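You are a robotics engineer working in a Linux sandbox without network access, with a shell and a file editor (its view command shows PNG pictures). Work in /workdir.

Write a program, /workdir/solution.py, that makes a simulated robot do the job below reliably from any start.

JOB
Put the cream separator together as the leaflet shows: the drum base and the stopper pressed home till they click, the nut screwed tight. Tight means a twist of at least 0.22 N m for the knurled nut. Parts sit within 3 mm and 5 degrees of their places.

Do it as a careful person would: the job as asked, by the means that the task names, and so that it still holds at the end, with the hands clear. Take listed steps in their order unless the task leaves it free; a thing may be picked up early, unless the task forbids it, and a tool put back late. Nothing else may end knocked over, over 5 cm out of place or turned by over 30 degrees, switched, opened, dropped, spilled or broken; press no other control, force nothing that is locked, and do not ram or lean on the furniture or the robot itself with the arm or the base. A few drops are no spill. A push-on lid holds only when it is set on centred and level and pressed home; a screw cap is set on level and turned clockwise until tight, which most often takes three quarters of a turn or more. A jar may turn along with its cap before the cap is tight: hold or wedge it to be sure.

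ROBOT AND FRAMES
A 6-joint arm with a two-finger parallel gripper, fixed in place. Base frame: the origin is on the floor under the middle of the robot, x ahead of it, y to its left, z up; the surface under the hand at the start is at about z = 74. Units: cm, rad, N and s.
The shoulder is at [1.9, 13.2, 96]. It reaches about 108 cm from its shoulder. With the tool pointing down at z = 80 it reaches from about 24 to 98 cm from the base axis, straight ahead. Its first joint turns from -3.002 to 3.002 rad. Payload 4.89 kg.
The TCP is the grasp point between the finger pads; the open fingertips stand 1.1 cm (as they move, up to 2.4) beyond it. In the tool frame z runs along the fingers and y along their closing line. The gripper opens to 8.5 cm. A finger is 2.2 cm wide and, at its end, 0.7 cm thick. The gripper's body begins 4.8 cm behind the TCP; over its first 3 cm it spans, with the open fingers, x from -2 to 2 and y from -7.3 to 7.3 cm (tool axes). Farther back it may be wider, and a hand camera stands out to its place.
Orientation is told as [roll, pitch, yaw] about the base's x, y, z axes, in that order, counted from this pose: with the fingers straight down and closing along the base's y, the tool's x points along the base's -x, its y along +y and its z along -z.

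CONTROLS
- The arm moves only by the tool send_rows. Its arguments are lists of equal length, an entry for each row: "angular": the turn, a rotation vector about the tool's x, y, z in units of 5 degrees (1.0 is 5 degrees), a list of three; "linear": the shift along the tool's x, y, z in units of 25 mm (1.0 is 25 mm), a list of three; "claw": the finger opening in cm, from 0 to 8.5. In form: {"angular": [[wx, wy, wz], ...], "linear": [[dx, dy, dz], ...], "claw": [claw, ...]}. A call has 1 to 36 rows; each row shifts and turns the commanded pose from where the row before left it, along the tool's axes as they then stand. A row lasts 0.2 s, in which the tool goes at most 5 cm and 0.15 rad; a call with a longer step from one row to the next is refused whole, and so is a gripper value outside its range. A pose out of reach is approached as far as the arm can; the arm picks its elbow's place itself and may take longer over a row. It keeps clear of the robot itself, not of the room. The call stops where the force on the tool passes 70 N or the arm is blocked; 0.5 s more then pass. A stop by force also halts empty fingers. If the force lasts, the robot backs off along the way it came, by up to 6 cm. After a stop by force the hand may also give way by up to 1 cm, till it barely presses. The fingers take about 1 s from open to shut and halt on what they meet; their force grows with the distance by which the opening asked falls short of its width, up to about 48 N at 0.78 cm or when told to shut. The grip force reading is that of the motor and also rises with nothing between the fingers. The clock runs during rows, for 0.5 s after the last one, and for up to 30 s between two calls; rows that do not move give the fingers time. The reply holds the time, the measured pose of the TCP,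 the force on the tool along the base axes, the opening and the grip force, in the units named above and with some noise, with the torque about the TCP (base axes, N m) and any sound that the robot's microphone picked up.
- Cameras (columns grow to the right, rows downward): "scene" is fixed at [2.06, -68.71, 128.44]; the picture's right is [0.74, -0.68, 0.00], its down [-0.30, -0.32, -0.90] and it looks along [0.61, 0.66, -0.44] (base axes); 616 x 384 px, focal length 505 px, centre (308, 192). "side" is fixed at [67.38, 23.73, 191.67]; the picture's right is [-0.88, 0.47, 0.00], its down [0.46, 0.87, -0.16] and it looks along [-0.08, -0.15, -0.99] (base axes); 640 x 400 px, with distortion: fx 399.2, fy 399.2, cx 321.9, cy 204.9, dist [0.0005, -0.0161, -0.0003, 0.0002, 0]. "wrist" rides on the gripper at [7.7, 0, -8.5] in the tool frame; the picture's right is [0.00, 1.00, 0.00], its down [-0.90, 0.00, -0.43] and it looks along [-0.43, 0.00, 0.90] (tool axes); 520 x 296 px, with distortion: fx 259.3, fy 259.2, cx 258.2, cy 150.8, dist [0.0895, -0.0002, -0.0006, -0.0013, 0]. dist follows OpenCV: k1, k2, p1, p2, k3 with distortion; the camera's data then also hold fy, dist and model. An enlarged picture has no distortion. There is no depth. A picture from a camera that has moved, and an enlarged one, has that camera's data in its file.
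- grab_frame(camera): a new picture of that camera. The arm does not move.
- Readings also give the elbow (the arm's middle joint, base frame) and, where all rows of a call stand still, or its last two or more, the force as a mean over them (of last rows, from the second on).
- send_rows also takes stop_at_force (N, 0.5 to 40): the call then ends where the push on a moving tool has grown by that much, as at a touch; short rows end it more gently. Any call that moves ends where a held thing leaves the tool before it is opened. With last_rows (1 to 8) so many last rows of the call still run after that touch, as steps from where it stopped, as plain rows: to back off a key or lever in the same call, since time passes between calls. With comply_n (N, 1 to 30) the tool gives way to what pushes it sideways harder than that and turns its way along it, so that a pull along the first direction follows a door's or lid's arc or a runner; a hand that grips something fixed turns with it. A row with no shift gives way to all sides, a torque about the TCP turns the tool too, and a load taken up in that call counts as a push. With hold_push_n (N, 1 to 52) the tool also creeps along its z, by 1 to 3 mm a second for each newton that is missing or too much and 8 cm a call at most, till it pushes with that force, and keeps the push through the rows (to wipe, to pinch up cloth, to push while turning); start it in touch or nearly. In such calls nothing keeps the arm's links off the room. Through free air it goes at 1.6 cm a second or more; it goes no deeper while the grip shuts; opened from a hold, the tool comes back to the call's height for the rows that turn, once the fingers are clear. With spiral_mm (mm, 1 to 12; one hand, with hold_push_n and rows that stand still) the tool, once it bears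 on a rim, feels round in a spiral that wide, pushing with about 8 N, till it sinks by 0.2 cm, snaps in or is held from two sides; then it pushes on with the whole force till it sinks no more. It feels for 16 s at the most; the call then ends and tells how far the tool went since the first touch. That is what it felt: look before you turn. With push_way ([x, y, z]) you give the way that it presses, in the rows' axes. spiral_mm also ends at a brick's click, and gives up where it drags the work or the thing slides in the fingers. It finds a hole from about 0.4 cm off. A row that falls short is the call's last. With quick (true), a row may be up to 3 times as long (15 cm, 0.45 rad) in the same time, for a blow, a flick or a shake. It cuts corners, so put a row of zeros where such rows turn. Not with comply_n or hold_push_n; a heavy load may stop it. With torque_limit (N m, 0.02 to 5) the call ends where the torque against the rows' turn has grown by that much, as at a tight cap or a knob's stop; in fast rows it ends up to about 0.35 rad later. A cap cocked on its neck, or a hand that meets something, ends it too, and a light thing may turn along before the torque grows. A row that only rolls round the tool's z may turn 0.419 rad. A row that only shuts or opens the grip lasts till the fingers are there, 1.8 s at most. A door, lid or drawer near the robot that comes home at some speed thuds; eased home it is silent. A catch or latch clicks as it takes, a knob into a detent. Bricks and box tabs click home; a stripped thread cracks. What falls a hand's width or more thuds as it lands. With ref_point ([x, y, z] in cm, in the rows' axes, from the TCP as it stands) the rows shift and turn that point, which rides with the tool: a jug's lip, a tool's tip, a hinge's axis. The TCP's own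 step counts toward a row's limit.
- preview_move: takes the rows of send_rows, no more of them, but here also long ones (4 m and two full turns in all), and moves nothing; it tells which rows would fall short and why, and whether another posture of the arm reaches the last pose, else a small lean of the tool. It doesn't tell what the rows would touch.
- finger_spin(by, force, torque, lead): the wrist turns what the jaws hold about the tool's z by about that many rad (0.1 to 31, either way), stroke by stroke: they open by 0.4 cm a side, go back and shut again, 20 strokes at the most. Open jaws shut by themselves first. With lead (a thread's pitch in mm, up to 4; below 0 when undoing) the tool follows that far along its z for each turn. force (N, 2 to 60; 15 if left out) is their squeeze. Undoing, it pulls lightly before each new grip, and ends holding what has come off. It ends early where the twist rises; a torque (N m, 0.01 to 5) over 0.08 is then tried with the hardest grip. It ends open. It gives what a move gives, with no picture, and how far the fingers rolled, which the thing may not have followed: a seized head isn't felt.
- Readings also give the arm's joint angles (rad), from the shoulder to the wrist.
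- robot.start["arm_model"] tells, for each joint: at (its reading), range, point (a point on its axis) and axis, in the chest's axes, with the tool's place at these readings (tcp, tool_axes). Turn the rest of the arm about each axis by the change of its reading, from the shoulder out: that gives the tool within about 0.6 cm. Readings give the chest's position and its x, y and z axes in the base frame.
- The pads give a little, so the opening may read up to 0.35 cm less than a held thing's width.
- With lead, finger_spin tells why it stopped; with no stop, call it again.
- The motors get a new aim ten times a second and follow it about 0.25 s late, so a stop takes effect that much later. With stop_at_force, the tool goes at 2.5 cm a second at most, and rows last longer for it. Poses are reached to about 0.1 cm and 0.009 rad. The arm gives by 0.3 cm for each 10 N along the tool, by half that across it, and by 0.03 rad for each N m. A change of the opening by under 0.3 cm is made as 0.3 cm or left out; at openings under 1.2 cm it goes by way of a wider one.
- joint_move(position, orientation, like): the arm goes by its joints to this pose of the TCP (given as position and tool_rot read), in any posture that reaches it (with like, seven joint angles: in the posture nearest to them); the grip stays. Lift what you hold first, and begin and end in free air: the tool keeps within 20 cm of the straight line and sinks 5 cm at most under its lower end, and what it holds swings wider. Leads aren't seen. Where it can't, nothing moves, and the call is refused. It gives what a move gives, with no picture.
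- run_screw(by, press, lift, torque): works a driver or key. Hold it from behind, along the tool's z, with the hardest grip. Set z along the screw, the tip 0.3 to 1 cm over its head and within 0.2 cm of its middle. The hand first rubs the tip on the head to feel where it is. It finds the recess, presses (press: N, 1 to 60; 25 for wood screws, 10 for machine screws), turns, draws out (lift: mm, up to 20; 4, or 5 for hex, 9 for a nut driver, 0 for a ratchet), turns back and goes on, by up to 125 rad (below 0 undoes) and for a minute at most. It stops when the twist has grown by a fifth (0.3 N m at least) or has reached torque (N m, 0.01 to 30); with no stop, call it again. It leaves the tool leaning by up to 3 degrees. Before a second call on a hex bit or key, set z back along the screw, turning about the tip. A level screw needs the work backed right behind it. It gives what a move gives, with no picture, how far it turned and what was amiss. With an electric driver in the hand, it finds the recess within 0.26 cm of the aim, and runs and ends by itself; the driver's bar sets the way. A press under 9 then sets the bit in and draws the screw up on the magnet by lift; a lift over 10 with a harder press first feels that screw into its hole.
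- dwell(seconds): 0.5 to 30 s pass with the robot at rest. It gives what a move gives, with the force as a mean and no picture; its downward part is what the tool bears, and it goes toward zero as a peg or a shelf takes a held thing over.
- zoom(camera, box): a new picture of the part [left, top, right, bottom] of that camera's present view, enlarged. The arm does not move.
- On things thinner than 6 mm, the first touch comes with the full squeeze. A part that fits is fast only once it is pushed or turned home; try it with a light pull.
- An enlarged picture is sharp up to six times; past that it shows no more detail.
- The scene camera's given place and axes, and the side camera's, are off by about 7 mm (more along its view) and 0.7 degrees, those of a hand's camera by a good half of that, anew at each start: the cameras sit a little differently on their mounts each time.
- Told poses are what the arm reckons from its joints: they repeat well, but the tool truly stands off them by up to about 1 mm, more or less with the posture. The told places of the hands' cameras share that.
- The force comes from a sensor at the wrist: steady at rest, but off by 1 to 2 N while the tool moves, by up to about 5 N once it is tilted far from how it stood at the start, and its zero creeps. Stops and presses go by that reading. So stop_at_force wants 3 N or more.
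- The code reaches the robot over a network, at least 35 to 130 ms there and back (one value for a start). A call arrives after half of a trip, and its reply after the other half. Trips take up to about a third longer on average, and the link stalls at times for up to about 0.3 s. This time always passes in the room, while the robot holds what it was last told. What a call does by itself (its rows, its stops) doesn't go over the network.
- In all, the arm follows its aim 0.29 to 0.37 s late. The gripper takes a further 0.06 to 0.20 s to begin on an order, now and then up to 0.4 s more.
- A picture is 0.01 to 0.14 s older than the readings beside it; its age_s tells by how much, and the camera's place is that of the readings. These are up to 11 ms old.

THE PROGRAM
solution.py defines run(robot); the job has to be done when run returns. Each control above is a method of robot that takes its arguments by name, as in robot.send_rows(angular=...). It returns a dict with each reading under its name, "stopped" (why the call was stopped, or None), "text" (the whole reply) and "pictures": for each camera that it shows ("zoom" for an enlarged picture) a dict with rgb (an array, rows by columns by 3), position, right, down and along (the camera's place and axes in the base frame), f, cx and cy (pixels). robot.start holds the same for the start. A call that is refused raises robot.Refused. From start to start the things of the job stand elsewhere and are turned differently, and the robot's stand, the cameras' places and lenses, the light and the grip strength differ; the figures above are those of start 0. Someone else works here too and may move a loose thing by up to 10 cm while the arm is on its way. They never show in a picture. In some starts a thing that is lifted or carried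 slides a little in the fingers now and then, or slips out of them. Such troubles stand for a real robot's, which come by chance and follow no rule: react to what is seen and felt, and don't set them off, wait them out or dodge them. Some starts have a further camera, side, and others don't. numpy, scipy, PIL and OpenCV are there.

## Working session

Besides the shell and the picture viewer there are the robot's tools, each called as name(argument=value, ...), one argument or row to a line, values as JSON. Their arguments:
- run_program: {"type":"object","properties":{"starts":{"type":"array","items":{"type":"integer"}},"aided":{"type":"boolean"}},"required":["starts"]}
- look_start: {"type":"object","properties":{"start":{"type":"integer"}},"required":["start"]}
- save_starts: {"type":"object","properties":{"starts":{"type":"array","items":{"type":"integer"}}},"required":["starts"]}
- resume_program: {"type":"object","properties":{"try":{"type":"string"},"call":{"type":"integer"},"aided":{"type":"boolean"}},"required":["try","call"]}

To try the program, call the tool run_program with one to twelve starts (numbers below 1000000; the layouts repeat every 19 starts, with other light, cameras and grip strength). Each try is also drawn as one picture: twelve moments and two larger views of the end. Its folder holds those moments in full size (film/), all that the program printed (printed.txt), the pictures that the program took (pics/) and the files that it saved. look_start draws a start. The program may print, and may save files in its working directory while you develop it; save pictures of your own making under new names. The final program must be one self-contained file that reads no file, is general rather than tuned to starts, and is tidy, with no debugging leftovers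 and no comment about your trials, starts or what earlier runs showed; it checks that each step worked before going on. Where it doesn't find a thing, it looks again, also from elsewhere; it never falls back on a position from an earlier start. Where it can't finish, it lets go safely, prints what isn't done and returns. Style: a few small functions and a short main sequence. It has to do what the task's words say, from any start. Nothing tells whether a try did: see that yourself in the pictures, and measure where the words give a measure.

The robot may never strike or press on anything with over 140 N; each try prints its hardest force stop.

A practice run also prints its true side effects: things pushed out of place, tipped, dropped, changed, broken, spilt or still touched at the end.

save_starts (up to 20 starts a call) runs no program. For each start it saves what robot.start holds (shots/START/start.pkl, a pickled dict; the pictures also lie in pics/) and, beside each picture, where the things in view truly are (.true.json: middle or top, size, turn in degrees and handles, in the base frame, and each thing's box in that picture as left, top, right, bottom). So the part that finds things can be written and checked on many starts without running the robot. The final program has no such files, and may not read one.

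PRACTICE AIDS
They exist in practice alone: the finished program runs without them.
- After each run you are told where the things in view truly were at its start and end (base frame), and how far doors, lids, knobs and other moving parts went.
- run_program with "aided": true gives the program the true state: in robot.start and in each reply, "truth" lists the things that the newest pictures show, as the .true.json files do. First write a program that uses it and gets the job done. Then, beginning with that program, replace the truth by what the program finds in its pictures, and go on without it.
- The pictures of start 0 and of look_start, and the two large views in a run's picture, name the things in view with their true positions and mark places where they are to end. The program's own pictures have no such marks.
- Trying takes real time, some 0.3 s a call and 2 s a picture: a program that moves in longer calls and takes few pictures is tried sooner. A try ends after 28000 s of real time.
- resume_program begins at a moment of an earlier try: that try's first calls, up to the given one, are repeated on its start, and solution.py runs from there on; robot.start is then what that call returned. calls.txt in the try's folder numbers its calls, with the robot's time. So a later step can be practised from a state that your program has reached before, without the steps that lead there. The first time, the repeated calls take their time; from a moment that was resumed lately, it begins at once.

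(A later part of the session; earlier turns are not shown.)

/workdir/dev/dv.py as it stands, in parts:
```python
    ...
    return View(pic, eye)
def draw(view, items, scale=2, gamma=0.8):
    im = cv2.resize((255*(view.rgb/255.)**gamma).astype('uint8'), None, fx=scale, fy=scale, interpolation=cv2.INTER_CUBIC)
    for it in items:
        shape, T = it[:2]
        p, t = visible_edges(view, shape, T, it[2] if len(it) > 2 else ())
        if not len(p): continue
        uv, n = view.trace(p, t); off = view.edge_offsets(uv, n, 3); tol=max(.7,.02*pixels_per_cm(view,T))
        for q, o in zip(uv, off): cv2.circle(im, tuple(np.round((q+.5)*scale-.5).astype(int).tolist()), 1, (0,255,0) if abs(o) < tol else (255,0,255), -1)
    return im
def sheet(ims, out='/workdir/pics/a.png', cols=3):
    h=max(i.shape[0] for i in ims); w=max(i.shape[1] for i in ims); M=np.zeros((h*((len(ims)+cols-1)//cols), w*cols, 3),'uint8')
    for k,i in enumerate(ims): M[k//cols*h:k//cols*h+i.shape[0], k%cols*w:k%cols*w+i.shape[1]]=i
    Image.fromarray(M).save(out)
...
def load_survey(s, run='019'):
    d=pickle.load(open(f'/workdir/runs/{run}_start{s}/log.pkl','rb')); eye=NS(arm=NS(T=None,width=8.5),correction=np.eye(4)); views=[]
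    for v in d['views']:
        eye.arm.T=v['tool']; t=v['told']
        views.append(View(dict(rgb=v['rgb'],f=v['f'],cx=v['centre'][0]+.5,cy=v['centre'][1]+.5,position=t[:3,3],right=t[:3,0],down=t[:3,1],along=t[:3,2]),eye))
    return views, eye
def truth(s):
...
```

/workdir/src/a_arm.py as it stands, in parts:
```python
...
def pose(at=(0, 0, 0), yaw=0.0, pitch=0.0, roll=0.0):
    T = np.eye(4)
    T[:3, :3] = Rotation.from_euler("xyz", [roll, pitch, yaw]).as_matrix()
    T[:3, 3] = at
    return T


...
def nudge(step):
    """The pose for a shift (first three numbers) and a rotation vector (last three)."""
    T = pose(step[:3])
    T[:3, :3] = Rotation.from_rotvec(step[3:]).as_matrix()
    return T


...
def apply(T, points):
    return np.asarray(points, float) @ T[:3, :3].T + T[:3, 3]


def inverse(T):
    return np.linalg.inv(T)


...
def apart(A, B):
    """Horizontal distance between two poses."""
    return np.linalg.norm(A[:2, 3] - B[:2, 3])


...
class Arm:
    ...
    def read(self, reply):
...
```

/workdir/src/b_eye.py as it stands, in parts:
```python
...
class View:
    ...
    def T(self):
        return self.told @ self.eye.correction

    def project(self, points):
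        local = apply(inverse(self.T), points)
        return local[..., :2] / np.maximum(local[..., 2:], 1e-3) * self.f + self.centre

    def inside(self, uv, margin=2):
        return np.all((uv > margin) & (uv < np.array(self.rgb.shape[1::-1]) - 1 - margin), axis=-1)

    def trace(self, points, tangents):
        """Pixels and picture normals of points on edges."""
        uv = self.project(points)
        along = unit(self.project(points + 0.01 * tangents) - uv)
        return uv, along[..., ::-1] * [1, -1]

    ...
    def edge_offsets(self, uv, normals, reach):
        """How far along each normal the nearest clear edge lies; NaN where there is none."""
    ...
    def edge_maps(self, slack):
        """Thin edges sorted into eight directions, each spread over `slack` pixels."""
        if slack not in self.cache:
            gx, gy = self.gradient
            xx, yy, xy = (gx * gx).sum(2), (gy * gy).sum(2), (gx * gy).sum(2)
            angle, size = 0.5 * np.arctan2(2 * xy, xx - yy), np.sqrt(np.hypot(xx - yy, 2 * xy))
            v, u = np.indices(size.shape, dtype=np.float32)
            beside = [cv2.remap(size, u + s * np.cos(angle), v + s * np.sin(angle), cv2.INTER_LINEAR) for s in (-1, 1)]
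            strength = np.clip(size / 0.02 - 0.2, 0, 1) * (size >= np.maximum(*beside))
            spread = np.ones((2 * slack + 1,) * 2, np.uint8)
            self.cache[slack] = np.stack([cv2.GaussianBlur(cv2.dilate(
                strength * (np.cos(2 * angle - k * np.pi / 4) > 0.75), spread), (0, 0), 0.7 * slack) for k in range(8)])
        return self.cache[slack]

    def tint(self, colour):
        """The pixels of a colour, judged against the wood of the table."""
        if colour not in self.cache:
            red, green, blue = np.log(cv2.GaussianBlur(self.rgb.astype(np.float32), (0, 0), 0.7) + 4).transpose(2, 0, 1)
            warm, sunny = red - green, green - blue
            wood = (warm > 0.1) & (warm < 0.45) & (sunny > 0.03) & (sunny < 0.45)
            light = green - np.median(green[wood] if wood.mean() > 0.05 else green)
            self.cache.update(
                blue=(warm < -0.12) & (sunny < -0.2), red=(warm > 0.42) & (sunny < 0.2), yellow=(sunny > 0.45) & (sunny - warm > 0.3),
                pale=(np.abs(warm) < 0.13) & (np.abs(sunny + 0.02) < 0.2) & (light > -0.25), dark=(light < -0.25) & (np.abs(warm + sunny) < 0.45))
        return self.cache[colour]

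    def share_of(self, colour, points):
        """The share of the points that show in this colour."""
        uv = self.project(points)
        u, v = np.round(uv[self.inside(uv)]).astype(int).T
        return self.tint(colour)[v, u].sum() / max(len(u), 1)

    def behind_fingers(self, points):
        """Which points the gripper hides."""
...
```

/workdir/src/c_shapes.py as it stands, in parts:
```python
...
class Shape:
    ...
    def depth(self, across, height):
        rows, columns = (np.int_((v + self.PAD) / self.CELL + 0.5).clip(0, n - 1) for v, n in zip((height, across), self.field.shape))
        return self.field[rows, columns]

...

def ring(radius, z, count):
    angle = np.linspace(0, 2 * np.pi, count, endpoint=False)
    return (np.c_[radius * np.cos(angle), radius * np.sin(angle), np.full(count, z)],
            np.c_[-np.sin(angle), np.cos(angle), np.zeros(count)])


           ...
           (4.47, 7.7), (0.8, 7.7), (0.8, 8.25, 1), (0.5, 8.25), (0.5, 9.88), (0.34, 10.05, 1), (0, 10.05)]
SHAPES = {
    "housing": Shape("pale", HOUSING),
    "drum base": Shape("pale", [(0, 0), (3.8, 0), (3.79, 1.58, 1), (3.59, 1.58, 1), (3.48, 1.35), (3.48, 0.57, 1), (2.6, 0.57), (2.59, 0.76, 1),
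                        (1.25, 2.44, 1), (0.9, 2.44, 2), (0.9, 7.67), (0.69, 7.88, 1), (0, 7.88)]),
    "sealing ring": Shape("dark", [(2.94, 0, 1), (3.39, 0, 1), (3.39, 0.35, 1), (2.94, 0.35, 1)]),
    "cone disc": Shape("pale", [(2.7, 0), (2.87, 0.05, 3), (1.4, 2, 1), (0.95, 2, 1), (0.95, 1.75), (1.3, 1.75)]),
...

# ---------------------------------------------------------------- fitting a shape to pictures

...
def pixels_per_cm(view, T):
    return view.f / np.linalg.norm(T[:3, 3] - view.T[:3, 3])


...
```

View /workdir/pics/a.png

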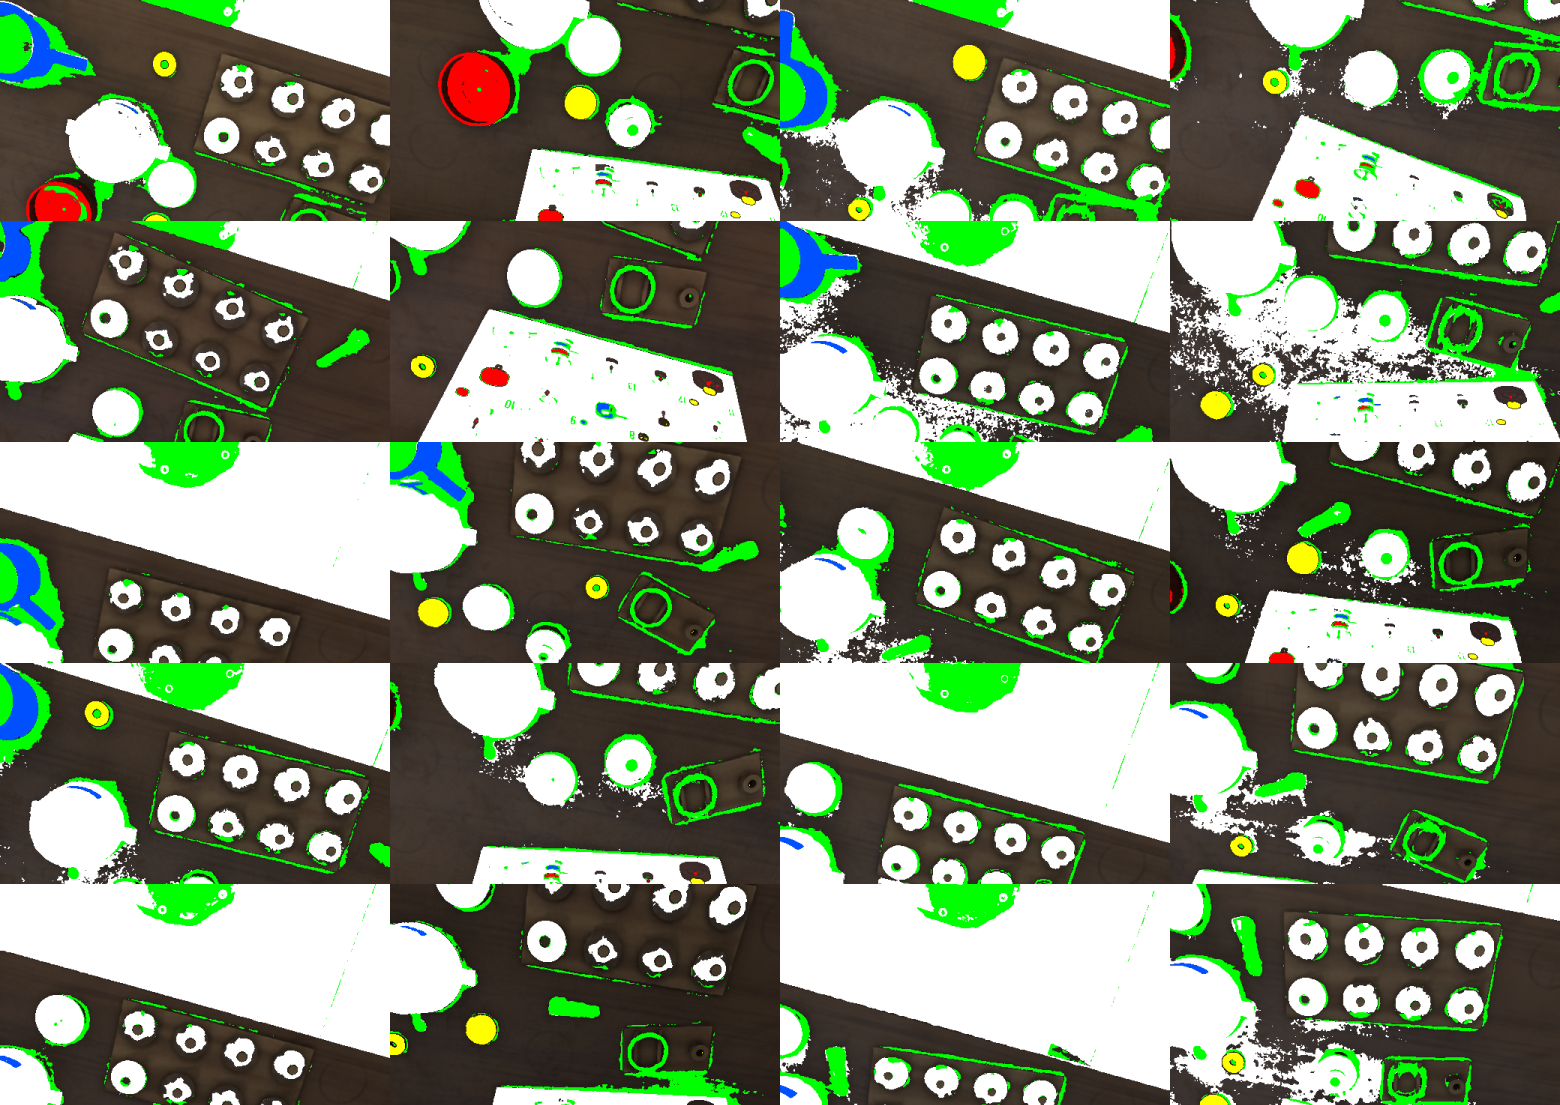

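```bash
cd /workdir && python3 - <<'E'
s=open('src/c_shapes.py').read()
a=s.index('# ---------------------------------------------------------------- fitting a shape')
s=s[:a].rstrip()+'\n'
s=s.replace('''def ring(radius, z, count):''','''class Leaflet(Shape):
    """The leaning board. Its frame lies at the middle of its foot, with x pointing behind it."""

    def __init__(self, width=42.0, back=15.0, top=26.5):
        corners = [(0, -width / 2, 0.5), (0, width / 2, 0.5), (back, width / 2, top), (back, -width / 2, top)]
        super().__init__("pale", [(0, 0), (back, 0), (0, top)], wires=list(zip(corners, corners[1:] + corners[:1])))
        self.width, self.middle = width, np.mean(corners, 0)
        self.bound = np.linalg.norm(self.middle - corners[0])
        self.skin = np.linspace(np.linspace(*corners[:2], 12), np.linspace(*corners[:1:-1], 12), 9).reshape(-1, 3)

    def distance(self, points):
        return np.maximum(self.depth(self.radius - points[..., 0], points[..., 2] - 0.3), np.abs(points[..., 1]) - self.width / 2)


def ring(radius, z, count):''')
open('src/c_shapes.py','w').write(s)
E
cat > src/d_fit.py <<'E'


# ---------------------------------------------------------------- fitting a shape to pictures

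class Thing:
    """Something with a shape at a pose."""

    def __init__(self, name, T):
        self.name, self.shape, self.T = name, SHAPES[name], T

    def moved(self, T):
        return Thing(self.name, T)

    @property
    def middle(self):
        return apply(self.T, self.shape.middle)

    def distance(self, points):
        return self.shape.distance(apply(inverse(self.T), points))

    def hides(self, points, eye):
        back = inverse(self.T)
        return self.shape.hides(apply(back, points), apply(back, eye))


def showing(view, points, cover):
    shown = view.inside(view.project(points)) & ~view.behind_fingers(points)
    for other in cover:
        shown[shown] = ~other.hides(points[shown], view.T[:3, 3])
    return shown


def visible_edges(view, thing, cover):
    """Points and tangents of the edges that show in the view. `cover` lists the things that may hide them."""
    points, tangents = thing.shape.edges(apply(inverse(thing.T), view.T[:3, 3]))
    points, tangents = apply(thing.T, points), tangents @ thing.T[:3, :3].T
    shown = showing(view, points, cover)
    return points[shown], tangents[shown]


def colour_match(view, thing, cover=()):
    points = apply(thing.T, thing.shape.skin)
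    return view.share_of(thing.shape.colour, points[showing(view, points, [thing, *cover])])


def search(views, thing, spans, step, cover=()):
    """The best match on a grid of poses round the thing's, and its score. `spans` gives the half ranges along and
    about the base's axes."""
    frame = pose(thing.middle)
    edges = [(view, *visible_edges(view, thing, cover)) for view in views]
    edges = [(view, points - frame[:3, 3], tangents) for view, points, tangents in edges if len(points) > 15]
    if not edges:
        return thing, 0.0
    spread = np.concatenate([points for _, points, _ in edges])
    every = len(spread) // 150 + 1
    steps = [step] * 3 + [step / np.percentile(np.linalg.norm(np.cross(spread, axis), axis=1), 80) for axis in np.eye(3)]
    axes = [np.linspace(-span, span, 2 * int(np.ceil(span / s)) + 1) for span, s in zip(spans, steps)]
    shifts, turns = (np.stack(np.meshgrid(*part), -1).reshape(-1, 3) for part in (axes[:3], axes[3:]))
    scores = np.array([np.hstack([view.edge_scores(apply(frame @ turn, points[::every]), apply(turn, tangents[::every]), shifts, step)
                                  for view, points, tangents in edges]).mean(1)
                       for turn in (nudge(np.r_[0, 0, 0, turn]) for turn in turns)])
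    turn, shift = np.unravel_index(scores.argmax(), scores.shape)
    return thing.moved(frame @ nudge(np.r_[shifts[shift], turns[turn]]) @ inverse(frame) @ thing.T), scores.max()


def fit(views, thing, freedom, cover=(), reaches=(0.14, 0.08, 0.05)):
    """Draws the thing's edges onto the pictures' edges. `freedom` tells how far its pose may be off along and about the
    base's axes. Returns the thing at its new pose and the share of its edges that was found."""
    frame, total, share = pose(thing.middle), np.zeros(6), 0.0
    prior = np.diag(1 / np.maximum(freedom, 1e-6) ** 2)
    for reach in reaches:
        slopes, gaps, slack = [], [], []
        for view in views:
            points, tangents = visible_edges(view, thing, cover)
            if len(points) > 15:
                scale = view.pixels_per_cm(thing.middle)
                uv, normals = view.trace(points, tangents)
                pull = np.stack([((view.project(points + 0.01 * axis) - uv) * normals).sum(1) / 0.01 for axis in np.eye(3)], 1)
                slopes.append(np.c_[pull, np.cross(points - frame[:3, 3], pull)])
                gaps.append(view.edge_offsets(uv, normals, max(2, round(reach * scale))))
                slack.append(np.full(len(points), max(0.7, 0.4 * reaches[-1] * scale)))
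        if not gaps:
            return thing, 0.0
        slopes, gaps, slack = map(np.concatenate, (slopes, gaps, slack))
        found, step = np.isfinite(gaps), np.zeros(6)
        slopes, gaps, slack = slopes[found], gaps[found], slack[found]
        for width in (3, 2, 1, 1, 0.7, 0.7):
            weights = 0.2 / slack ** 2 / (1 + ((gaps - slopes @ step) / (width * slack)) ** 2) ** 2
            step = np.linalg.solve(slopes.T * weights @ slopes + prior, slopes.T * weights @ gaps - prior @ total)
        thing, total = thing.moved(frame @ nudge(step) @ inverse(frame) @ thing.T), total + step
        share = np.sum(np.abs(gaps - slopes @ step) < slack) / len(found)
    return thing, share
E
python3 - <<'E'
s=open('/workdir/src/b_eye.py').read()
s=s.replace('''    def tint(self, colour):''','''    def edge_scores(self, points, tangents, shifts, step):
        """For each shift (rows) and point (columns), how well an edge there lies on one of the picture."""
        maps = self.edge_maps(max(1, int(round(0.5 * step * self.pixels_per_cm(points.mean(0))))))
        normals = self.trace(points, tangents)[1]
        bins = np.round(np.arctan2(normals[:, 1], normals[:, 0]) * 8 / np.pi).astype(int) % 8
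        back = inverse(self.T)
        x, y, z = np.float32(apply(back, points).T[:, None]) + np.float32(back[:3, :3] @ shifts.T)[..., None]
        v, u = (np.int32(self.f * q / z + (c + 0.5)).clip(0, n - 1) for q, c, n in zip((y, x), self.centre[::-1], maps.shape[1:]))
        return maps[bins, v, u]

    def tint(self, colour):''')
s=s.replace('''    def inside(self, uv''','''    def pixels_per_cm(self, point):
        return self.f / np.linalg.norm(point - self.T[:3, 3])

    def inside(self, uv''')
s=s.replace('''(np.cos(2 * angle - k * np.pi / 4) > 0.75), spread), (0, 0), 0.7 * slack) for k in range(8)])
''','''(np.cos(2 * angle - k * np.pi / 4) > 0.75), spread), (0, 0), 0.7 * slack) for k in range(8)])
            self.cache[slack][:, [0, -1]] = self.cache[slack][:, :, [0, -1]] = 0
''')
open('/workdir/src/b_eye.py','w').write(s)
s=open('/workdir/src/c_shapes.py').read()
s=s.replace('''SHAPES = {
''','''SHAPES = {
    "leaflet": Leaflet(),
''')
open('/workdir/src/c_shapes.py','w').write(s)
s=open('/workdir/dev/dv.py').read()
a=s.index('def draw('); b=s.index('def sheet(')
s=s[:a]+'''def draw(view, things, scale=2, gamma=0.8, cover=()):
    im = cv2.resize((255*(view.rgb/255.)**gamma).astype('uint8'), None, fx=scale, fy=scale, interpolation=cv2.INTER_CUBIC)
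    for th in things:
        p, t = visible_edges(view, th, cover)
        if not len(p): continue
        uv, n = view.trace(p, t); off = view.edge_offsets(uv, n, 3); tol=max(.7,.02*view.pixels_per_cm(th.middle))
        for q, o in zip(uv, off): cv2.circle(im, tuple(np.round((q+.5)*scale-.5).astype(int).tolist()), 1, (0,255,0) if abs(o) < tol else (255,0,255), -1)
    return im
'''+s[b:]
open('/workdir/dev/dv.py','w').write(s)
E
cat > src/e_find.py <<'E'


# ---------------------------------------------------------------- finding things on the table

TILE = 6.0
ON_PEG, ON_RAILS = 2.14, 1.68
STOPPER_LYING = pose((0, 0, 0.86), 0, np.radians(84.5)) @ pose(-SHAPES["stopper"].middle)
RESTS = {"cone disc": [pose((0, 0, ON_PEG)), pose()], "top disc": [pose((0, 0, ON_PEG)), pose()],
         "sealing ring": [pose((0, 0, ON_RAILS)), pose()], "stopper": [STOPPER_LYING]}


def best_views(views, thing):
    """The views that hold the thing, the most central one first."""
    def off_centre(view):
        size = np.array(view.rgb.shape[1::-1])
        room = size / 2 - min(thing.shape.bound, 8) * view.pixels_per_cm(thing.middle) * 0.6
        return np.max(np.abs(view.project(thing.middle) - size / 2) / np.maximum(room, 1))
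    return [view for view in sorted(views, key=off_centre) if off_centre(view) < 1.25]


def coloured_area(view, thing):
    """How many square cm of the thing's colour show round it."""
    scale = view.pixels_per_cm(thing.middle)
    low, high = (np.int_(view.project(thing.middle) + side * (thing.shape.bound + TILE / 2) * scale).clip(0) for side in (-1, 1))
    return view.tint(thing.shape.colour)[low[1]:high[1], low[0]:high[0]].sum() / scale ** 2


def sightings(views, name, places, cover=(), rests=None):
    """Where the part seems to be near these places, as (score, thing)."""
    found = []
    for rest in rests or RESTS.get(name, [pose()]):
        lying = abs(rest[2, 2]) < 0.95
        for place in places:
            thing = Thing(name, pose(place) @ rest)
            seen = best_views(views, thing)[:1]
            if not seen or coloured_area(seen[0], thing) < 3:
                continue
            thing, score = search(seen, thing, (TILE / 2, TILE / 2, 0, 0, 0, np.pi * lying), 0.3, cover)
            if score < 0.3 or colour_match(seen[0], thing, cover) < 0.15:
                continue
            if thing.shape.tube:
                thing = search(seen, thing, (0, 0, 0, 0, 0, np.pi), 0.2, cover)[0]
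            seen = best_views(views, thing)[:1]
            if seen:
                thing, share = fit(seen, thing, (0.5, 0.5, 0.3, 0.005, 0.005, 0.1 * (lying or bool(thing.shape.tube))), cover, (0.3, 0.2, 0.1))
                found.append((share, thing, score, colour_match(seen[0], thing, cover)))
    return sorted(found, key=lambda sighting: -sighting[0])
E
cat > dev/t5.py <<'E'
exec(open('dev/dv.py').read())
places=[(x,y,74) for x in np.arange(33,106,6) for y in np.arange(-63,66,6)]
for s in map(int,sys.argv[1:]):
    v,_=load_survey(s); tr=truth(s); print('start',s)
    for n in SHAPES:
        if n=='leaflet': continue
        t0=time.time(); f=sightings(v,n,places); out=[]; seen=[]
        for sh,th,sc,cm in f:
            if any(np.linalg.norm((th.middle-o.middle)[:2])<1.5 for o in seen): continue
            seen.append(th); near=[m for m,T in tr if apart(T,th.T)<1.2]
            out.append('%s%.2f/%.2f/%.1f'%('*' if n in near else (near[0][:4]+':' if near else '(%d,%d)'%tuple(th.middle[:2])),sh,sc,cm))
        print(' %-8s %.1fs'%(n[:8],time.time()-t0),' '.join(out[:10 if n=='cone disc' else 4]))
E
python3 dev/t5.py 0 3
```

```text
start 0
 housing  3.2s (53,5)0.66/0.86/0.9 (50,-30)0.38/0.69/0.2 (73,-27)0.35/0.59/0.6 (50,-26)0.33/0.69/0.3
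 drum bas 2.3s hood:0.48/0.60/0.6 top :0.44/0.55/0.5 *0.39/0.91/1.0 cone:0.38/0.61/0.4
 sealing  1.8s *0.66/0.78/0.9 (49,-28)0.37/0.46/0.5 (50,-26)0.34/0.46/0.6 (52,-29)0.33/0.36/0.5
 cone dis 2.6s top :1.00/0.85/1.0 *0.96/0.93/0.6 *0.94/0.90/0.5 *0.90/0.88/0.6 *0.89/0.79/0.4 *0.86/0.70/0.4 *0.84/0.83/0.5 *0.78/0.81/0.6 (106,36)0.46/0.46/0.7 (105,56)0.46/0.42/0.8
 top disc 3.0s *0.99/0.83/1.0 cone:0.85/0.83/0.6 cone:0.81/0.85/0.7 cone:0.78/0.86/0.6
 hood     1.8s *0.94/0.89/0.8 cone:0.48/0.58/0.4 top :0.45/0.68/0.6 drum:0.42/0.75/0.9
 nut      0.3s (39,9)0.92/0.90/1.0
 skim mil 0.6s *0.65/0.67/0.9
 cream sp 4.0s *0.63/0.72/1.0 (54,4)0.49/0.75/1.0 (75,-28)0.29/0.53/0.8 (57,14)0.29/0.36/0.5
 float ch 0.5s *0.92/0.95/0.7 (66,0)0.26/0.32/0.6
 float    0.3s *0.68/0.82/1.0 (39,10)0.33/0.39/0.5
 milk bow 2.2s *0.98/0.87/0.7 (54,4)0.25/0.41/0.6 (51,6)0.22/0.32/0.6 (54,6)0.20/0.35/0.7
 stopper  11.6s (53,16)0.52/0.50/0.1 (74,-65)0.52/0.49/0.5 (31,-6)0.51/0.37/0.8 (84,-34)0.49/0.47/0.5
start 3
 housing  3.4s (59,-4)0.63/0.83/1.0 (67,-41)0.47/0.51/0.8 (45,-31)0.41/0.68/0.3 (45,-36)0.36/0.64/0.2
 drum bas 2.5s *0.65/0.88/1.0 hood:0.43/0.58/0.7 cone:0.40/0.58/0.5 top :0.40/0.56/0.5
 sealing  2.5s *0.72/0.85/1.0 floa:0.70/0.78/0.2 cone:0.69/0.74/0.4 cone:0.61/0.80/0.2
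 cone dis 2.9s *0.98/0.91/0.8 *0.94/0.85/0.8 *0.94/0.84/0.8 *0.93/0.87/0.9 *0.89/0.84/0.9 *0.88/0.70/0.9 top :0.81/0.91/1.0 *0.81/0.88/0.9 (108,21)0.49/0.55/1.0 (102,53)0.46/0.37/0.8
 top disc 3.2s *0.93/0.92/1.0 cone:0.86/0.72/0.9 cone:0.86/0.85/0.9 cone:0.81/0.86/0.8
 hood     2.1s *0.86/0.51/0.9 cone:0.46/0.66/0.6 cone:0.46/0.58/0.5 drum:0.45/0.67/0.9
 nut      0.3s (78,0)0.94/0.87/0.9
 skim mil 0.8s *0.64/0.65/1.0
 cream sp 5.5s *0.52/0.71/1.0 (59,-3)0.41/0.69/1.0 milk:0.28/0.45/1.0 (45,-35)0.28/0.53/0.4
 float ch 0.6s *0.85/0.91/0.9 (66,-23)0.28/0.32/0.8
 float    0.3s *0.68/0.85/1.0 (77,0)0.27/0.35/0.5 (78,1)0.23/0.42/0.4
 milk bow 2.3s *0.97/0.91/0.8 (57,-4)0.22/0.34/0.7 (49,16)0.21/0.33/0.3 floa:0.20/0.31/0.2
 stopper  12.7s (57,47)0.58/0.69/1.0 (66,34)0.56/0.57/0.5 (45,41)0.55/0.54/0.2 (66,42)0.53/0.52/0.2
```

```bash
cd /workdir && cat > dev/t4.py <<'E'
exec(open('dev/dv.py').read())
ims=[]
for s,k in ((0,7),(1,0),(2,1),(3,7),(4,6),(5,6),(6,7),(8,6),(12,6),(17,6)):
    v,_=load_survey(s); x=v[k]
    red, green, blue = np.log(cv2.GaussianBlur(x.rgb.astype(np.float32), (0, 0), 0.7) + 4).transpose(2, 0, 1)
    around=cv2.morphologyEx(red, cv2.MORPH_CLOSE, cv2.getStructuringElement(cv2.MORPH_ELLIPSE,(31,31)))
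    warm, sunny = red - green, green - blue
    wood = (warm > 0.1) & (warm < 0.45) & (sunny > 0.03) & (sunny < 0.45)
    m=np.zeros_like(x.rgb); m[...,1]=255*np.clip((around-red)/.7,0,1)
    m[...,0]=255*((red<np.median(red[wood])-.35)&(red-blue<np.median((red-blue)[wood])-.17))
    ims+=[cv2.resize(i,None,fx=.75,fy=.75,interpolation=cv2.INTER_AREA) for i in (x.rgb,m)]
sheet(ims,cols=4)
E
python3 dev/t4.py
```

```text
(no output)
```

View /workdir/pics/a.png

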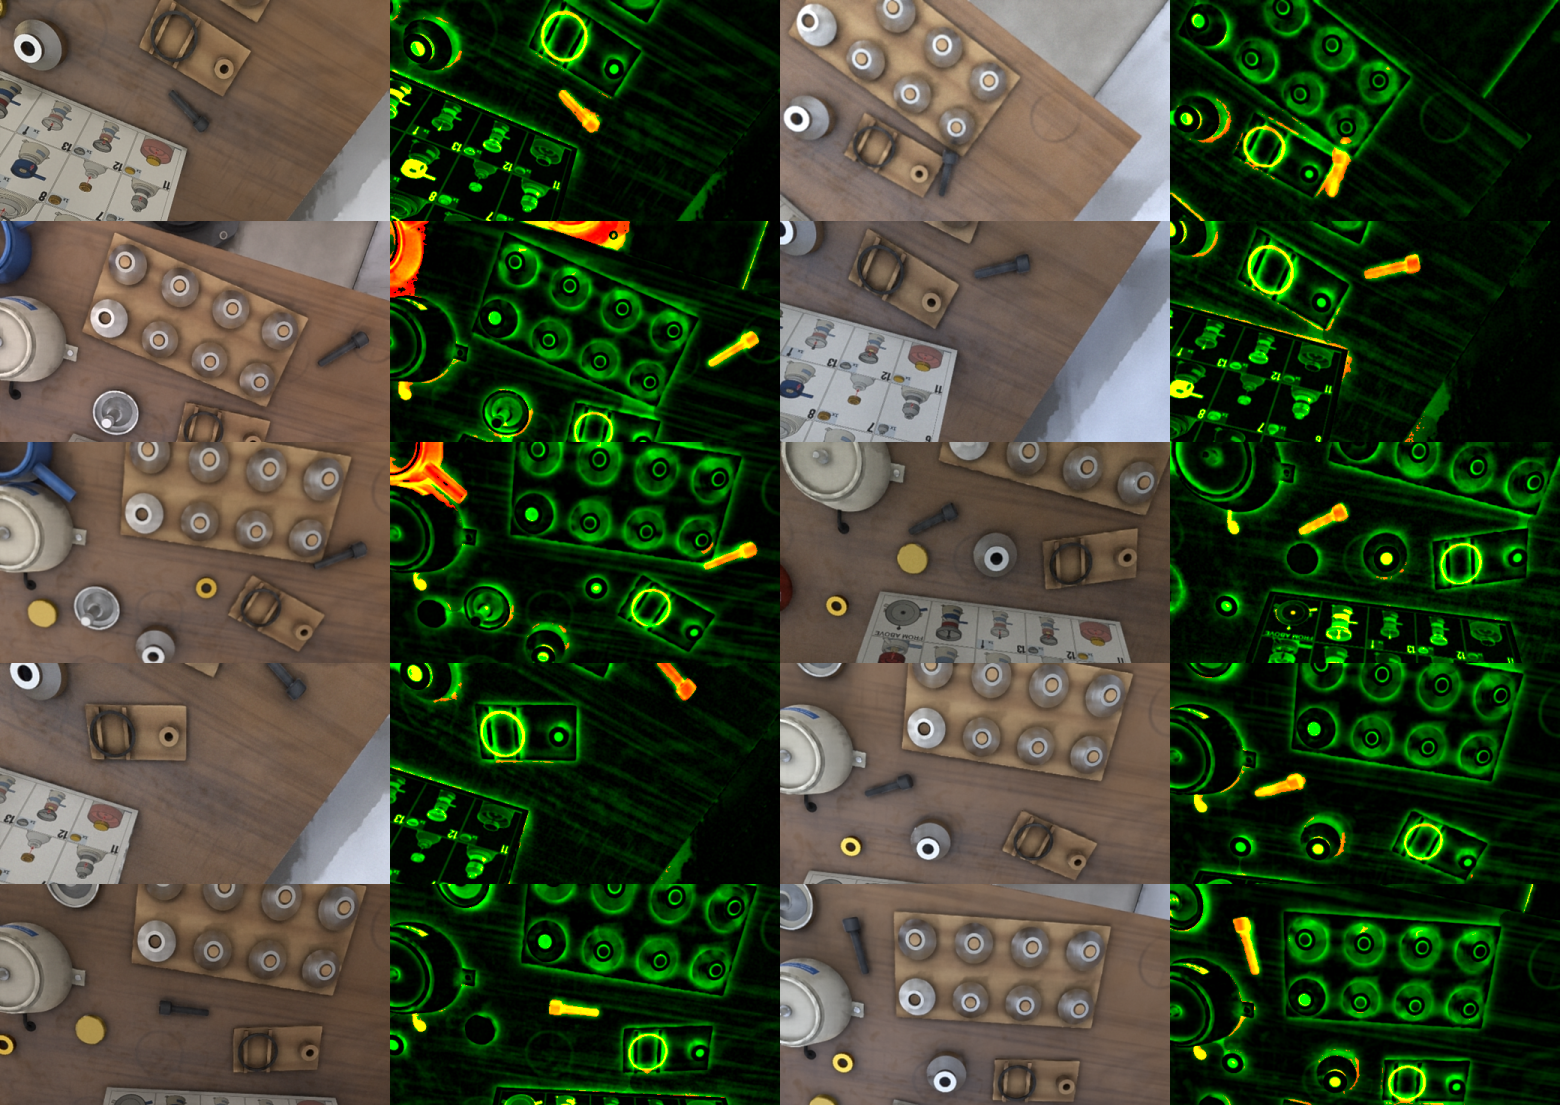

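```bash
cd /workdir; ls; ls src dev runs | head -100; wc -l src/*.py; cat src/a_arm.py
```

```text
dev
mont.py
pics
runs
shots
solution.py
src
start0
dev:
dv.py
e1.py
e2.py
e3.py
e4.py
e5.py
e6.py
e7.py
e8.py
e8a.py
e8b.py
e8c.py
e8d.py
e8e.py
e8f.py
e8g.py
e9.py
hook.py
last.sh
m1.pkl
m1.py
m2.pkl
m2.py
m3.pkl
m3.py
m4.pkl
m4.py
m5.py
m6.py
meas.py
t1.py
t2.py
t3.py
t4.py
t5.py
u.py
x0.py

runs:
002_start8
003_start0
004_start0
005_start0
006_start0
007_start17
008_start0
009_start0
011_start0
012_start0
013_start0
014_start0
015_start0
016_start0
017_start0
018_start0
019_start0
019_start1
019_start12
019_start17
019_start2
019_start3
019_start4
019_start5
019_start6
019_start8

src:
a_arm.py
b_eye.py
c_shapes.py
d_fit.py
e_find.py
  174 src/a_arm.py
  145 src/b_eye.py
  122 src/c_shapes.py
   92 src/d_fit.py
   47 src/e_find.py
  580 total
"""Assembles the cream separator. Units: cm, rad, N. Poses are 4x4 matrices in the base frame."""
from types import SimpleNamespace

import cv2
import numpy as np
from scipy.spatial.transform import Rotation

UP = np.array([0.0, 0.0, 1.0])
FINGERS_DOWN = np.diag([-1.0, 1.0, -1.0, 1.0])


class Trouble(Exception):
    """A step did not work out."""


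# ---------------------------------------------------------------- geometry

def pose(at=(0, 0, 0), yaw=0.0, pitch=0.0, roll=0.0):
    T = np.eye(4)
    T[:3, :3] = Rotation.from_euler("xyz", [roll, pitch, yaw]).as_matrix()
    T[:3, 3] = at
    return T


def tool_pose(at, yaw=0.0, pitch=0.0, roll=0.0):
    return pose(at, yaw, pitch, roll) @ FINGERS_DOWN


def nudge(step):
    """The pose for a shift (first three numbers) and a rotation vector (last three)."""
    T = pose(step[:3])
    T[:3, :3] = Rotation.from_rotvec(step[3:]).as_matrix()
    return T


def twist(T):
    return np.r_[T[:3, 3], Rotation.from_matrix(T[:3, :3]).as_rotvec()]


def shifted(T, by):
    return pose(by) @ T


def apply(T, points):
    return np.asarray(points, float) @ T[:3, :3].T + T[:3, 3]


def inverse(T):
    return np.linalg.inv(T)


def unit(v):
    return v / np.maximum(np.linalg.norm(v, axis=-1, keepdims=True), 1e-12)


def wrap(angle):
    return (angle + np.pi) % (2 * np.pi) - np.pi


def lean(T):
    """Angle between a pose's z axis and the vertical."""
    return np.arccos(np.clip(T[2, 2], -1, 1))


def heading(T):
    return np.arctan2(T[1, 0], T[0, 0])


def apart(A, B):
    """Horizontal distance between two poses."""
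    return np.linalg.norm(A[:2, 3] - B[:2, 3])


def tip_reach(width):
    """How far the fingertips stand beyond the TCP at this opening."""
    return np.interp(width, [0, 1.2, 2.5, 4, 5.5, 7, 8.5], [2.41, 2.45, 2.41, 2.27, 2.03, 1.66, 1.1])


# ---------------------------------------------------------------- arm

class Arm:
    FLANGE, WRIST_LINK, SIDESTEP, UPPER, FORE = 24.2, 10.0, 13.4, 42.5, 39.2

    def __init__(self, robot):
        self.robot = robot
        self.shoulder = np.add(robot.start["chest position"], robot.start["arm_model"]["point"][0])
        self.claw = min(robot.start["width"], 8.5)
        self.heard = ""
        self.read(robot.start)
        self.aim = self.T

    def read(self, reply):
        roll, pitch, yaw = reply["tool_rot"]
        self.T = tool_pose(reply["position"], yaw, pitch, roll)
        self.width = reply["width"]
        self.force = np.array(reply.get("mean force", reply["force"]), float)
        self.reply = reply
        self.heard += reply["text"]
        return reply

    def posture(self, T):
        """Where the arm's joints stand for a tool pose, and whether it is in easy reach."""
        x, y, z, at = T[:3].T
        wrist = at - self.FLANGE * z
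        off = wrist - self.shoulder
        radius = np.hypot(*off[:2])
        swing = np.arctan2(off[1], off[0]) - np.arcsin(min(self.SIDESTEP / radius, 1))
        ahead, left = np.array([np.cos(swing), np.sin(swing), 0]), np.array([-np.sin(swing), np.cos(swing), 0])
        link = unit(np.cross(z, left))
        knuckle = wrist - self.WRIST_LINK * link
        span = knuckle - self.SIDESTEP * left - self.shoulder
        length = np.linalg.norm(span)
        rise = np.arctan2(span[2], span @ ahead) + np.arccos(
            np.clip((self.UPPER ** 2 + length ** 2 - self.FORE ** 2) / (2 * self.UPPER * length), -1, 1))
        spin = np.arctan2(y @ link, -x @ link)
        return SimpleNamespace(
            swing=swing, spin=spin, stretch=length,
            chain=[self.shoulder + self.UPPER * (np.cos(rise) * ahead + np.sin(rise) * UP), self.shoulder + span, knuckle, wrist],
            ok=24 < length < self.UPPER + self.FORE - 1 and span @ ahead > 14 and abs(spin) < 2.9 and abs(z @ left) < 0.9)

    def angles(self, T):
        """Yaw, pitch and roll of a tool pose, with the yaw counted within the wrist's travel."""
        roll, pitch, yaw = Rotation.from_matrix((T @ FINGERS_DOWN)[:3, :3]).as_euler("xyz")
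        stand = self.posture(T)
        return np.array([stand.swing - stand.spin + wrap(yaw - stand.swing + stand.spin), pitch, roll])

    def way(self, A, B, step, swing=0.13):
        """Evenly spaced poses from A (left out) to B."""
        a, b = np.r_[A[:3, 3], self.angles(A)], np.r_[B[:3, 3], self.angles(B)]
        count = int(np.ceil(max(np.linalg.norm((b - a)[:3]) / step, np.abs((b - a)[3:]).sum() / swing, 1)))
        return [tool_pose(q[:3], *q[3:]) for q in np.linspace(a, b, count + 1)[1:]]

    def follow(self, poses, **options):
        """Sends the poses as rows; returns why the arm stopped early, or None."""
        steps = [twist(inverse(A) @ B) for A, B in zip([self.aim] + poses, poses)]
        for first in range(0, len(steps), 36):
            batch = np.array(steps[first:first + 36])
            reply = self.read(self.robot.send_rows(
                linear=(batch[:, :3] / 2.5).tolist(), angular=(np.degrees(batch[:, 3:]) / 5).tolist(),
                claw=[float(self.claw)] * len(batch), **options))
            if reply["stopped"]:
                self.aim = self.T
                return reply["stopped"]
        self.aim = self.T if "hold_push_n" in options else poses[-1]
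        return None

    def move(self, *goals, step=4.0):
        """Goes through the goals in free air and comes to rest. Tells whether it ended right at the last one."""
        poses = [self.aim]
        for goal in goals:
            poses += self.way(poses[-1], goal, step)
        stopped = self.follow(poses[1:] + [goals[-1]] * 2)
        if stopped:
            raise Trouble("the arm was stopped on its way: " + stopped)
        error = twist(inverse(self.aim) @ self.T)
        close = np.linalg.norm(error[:3]) < 0.09 and np.linalg.norm(error[3:]) < 0.008
        self.aim = self.aim @ nudge(error * (0.3 if close else 1))
        return close

    def settle(self, *goals, step=4.0):
        """A move that takes out its remaining error."""
        self.move(*goals, step=step) or self.move(goals[-1]) or self.move(goals[-1])

    def feel(self, goal, force=5.0, step=0.5):
        """Goes toward the goal until something is touched; tells whether it was."""
        return bool(self.follow(self.way(self.aim, goal, step) + [goal] * 2, stop_at_force=force))

    def grip(self, claw):
        self.claw = float(np.clip(claw, 0, 8.5))
        self.follow([self.aim])
        return self.width

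    def rest(self, seconds=0.6):
        self.read(self.robot.dwell(seconds=seconds))
```

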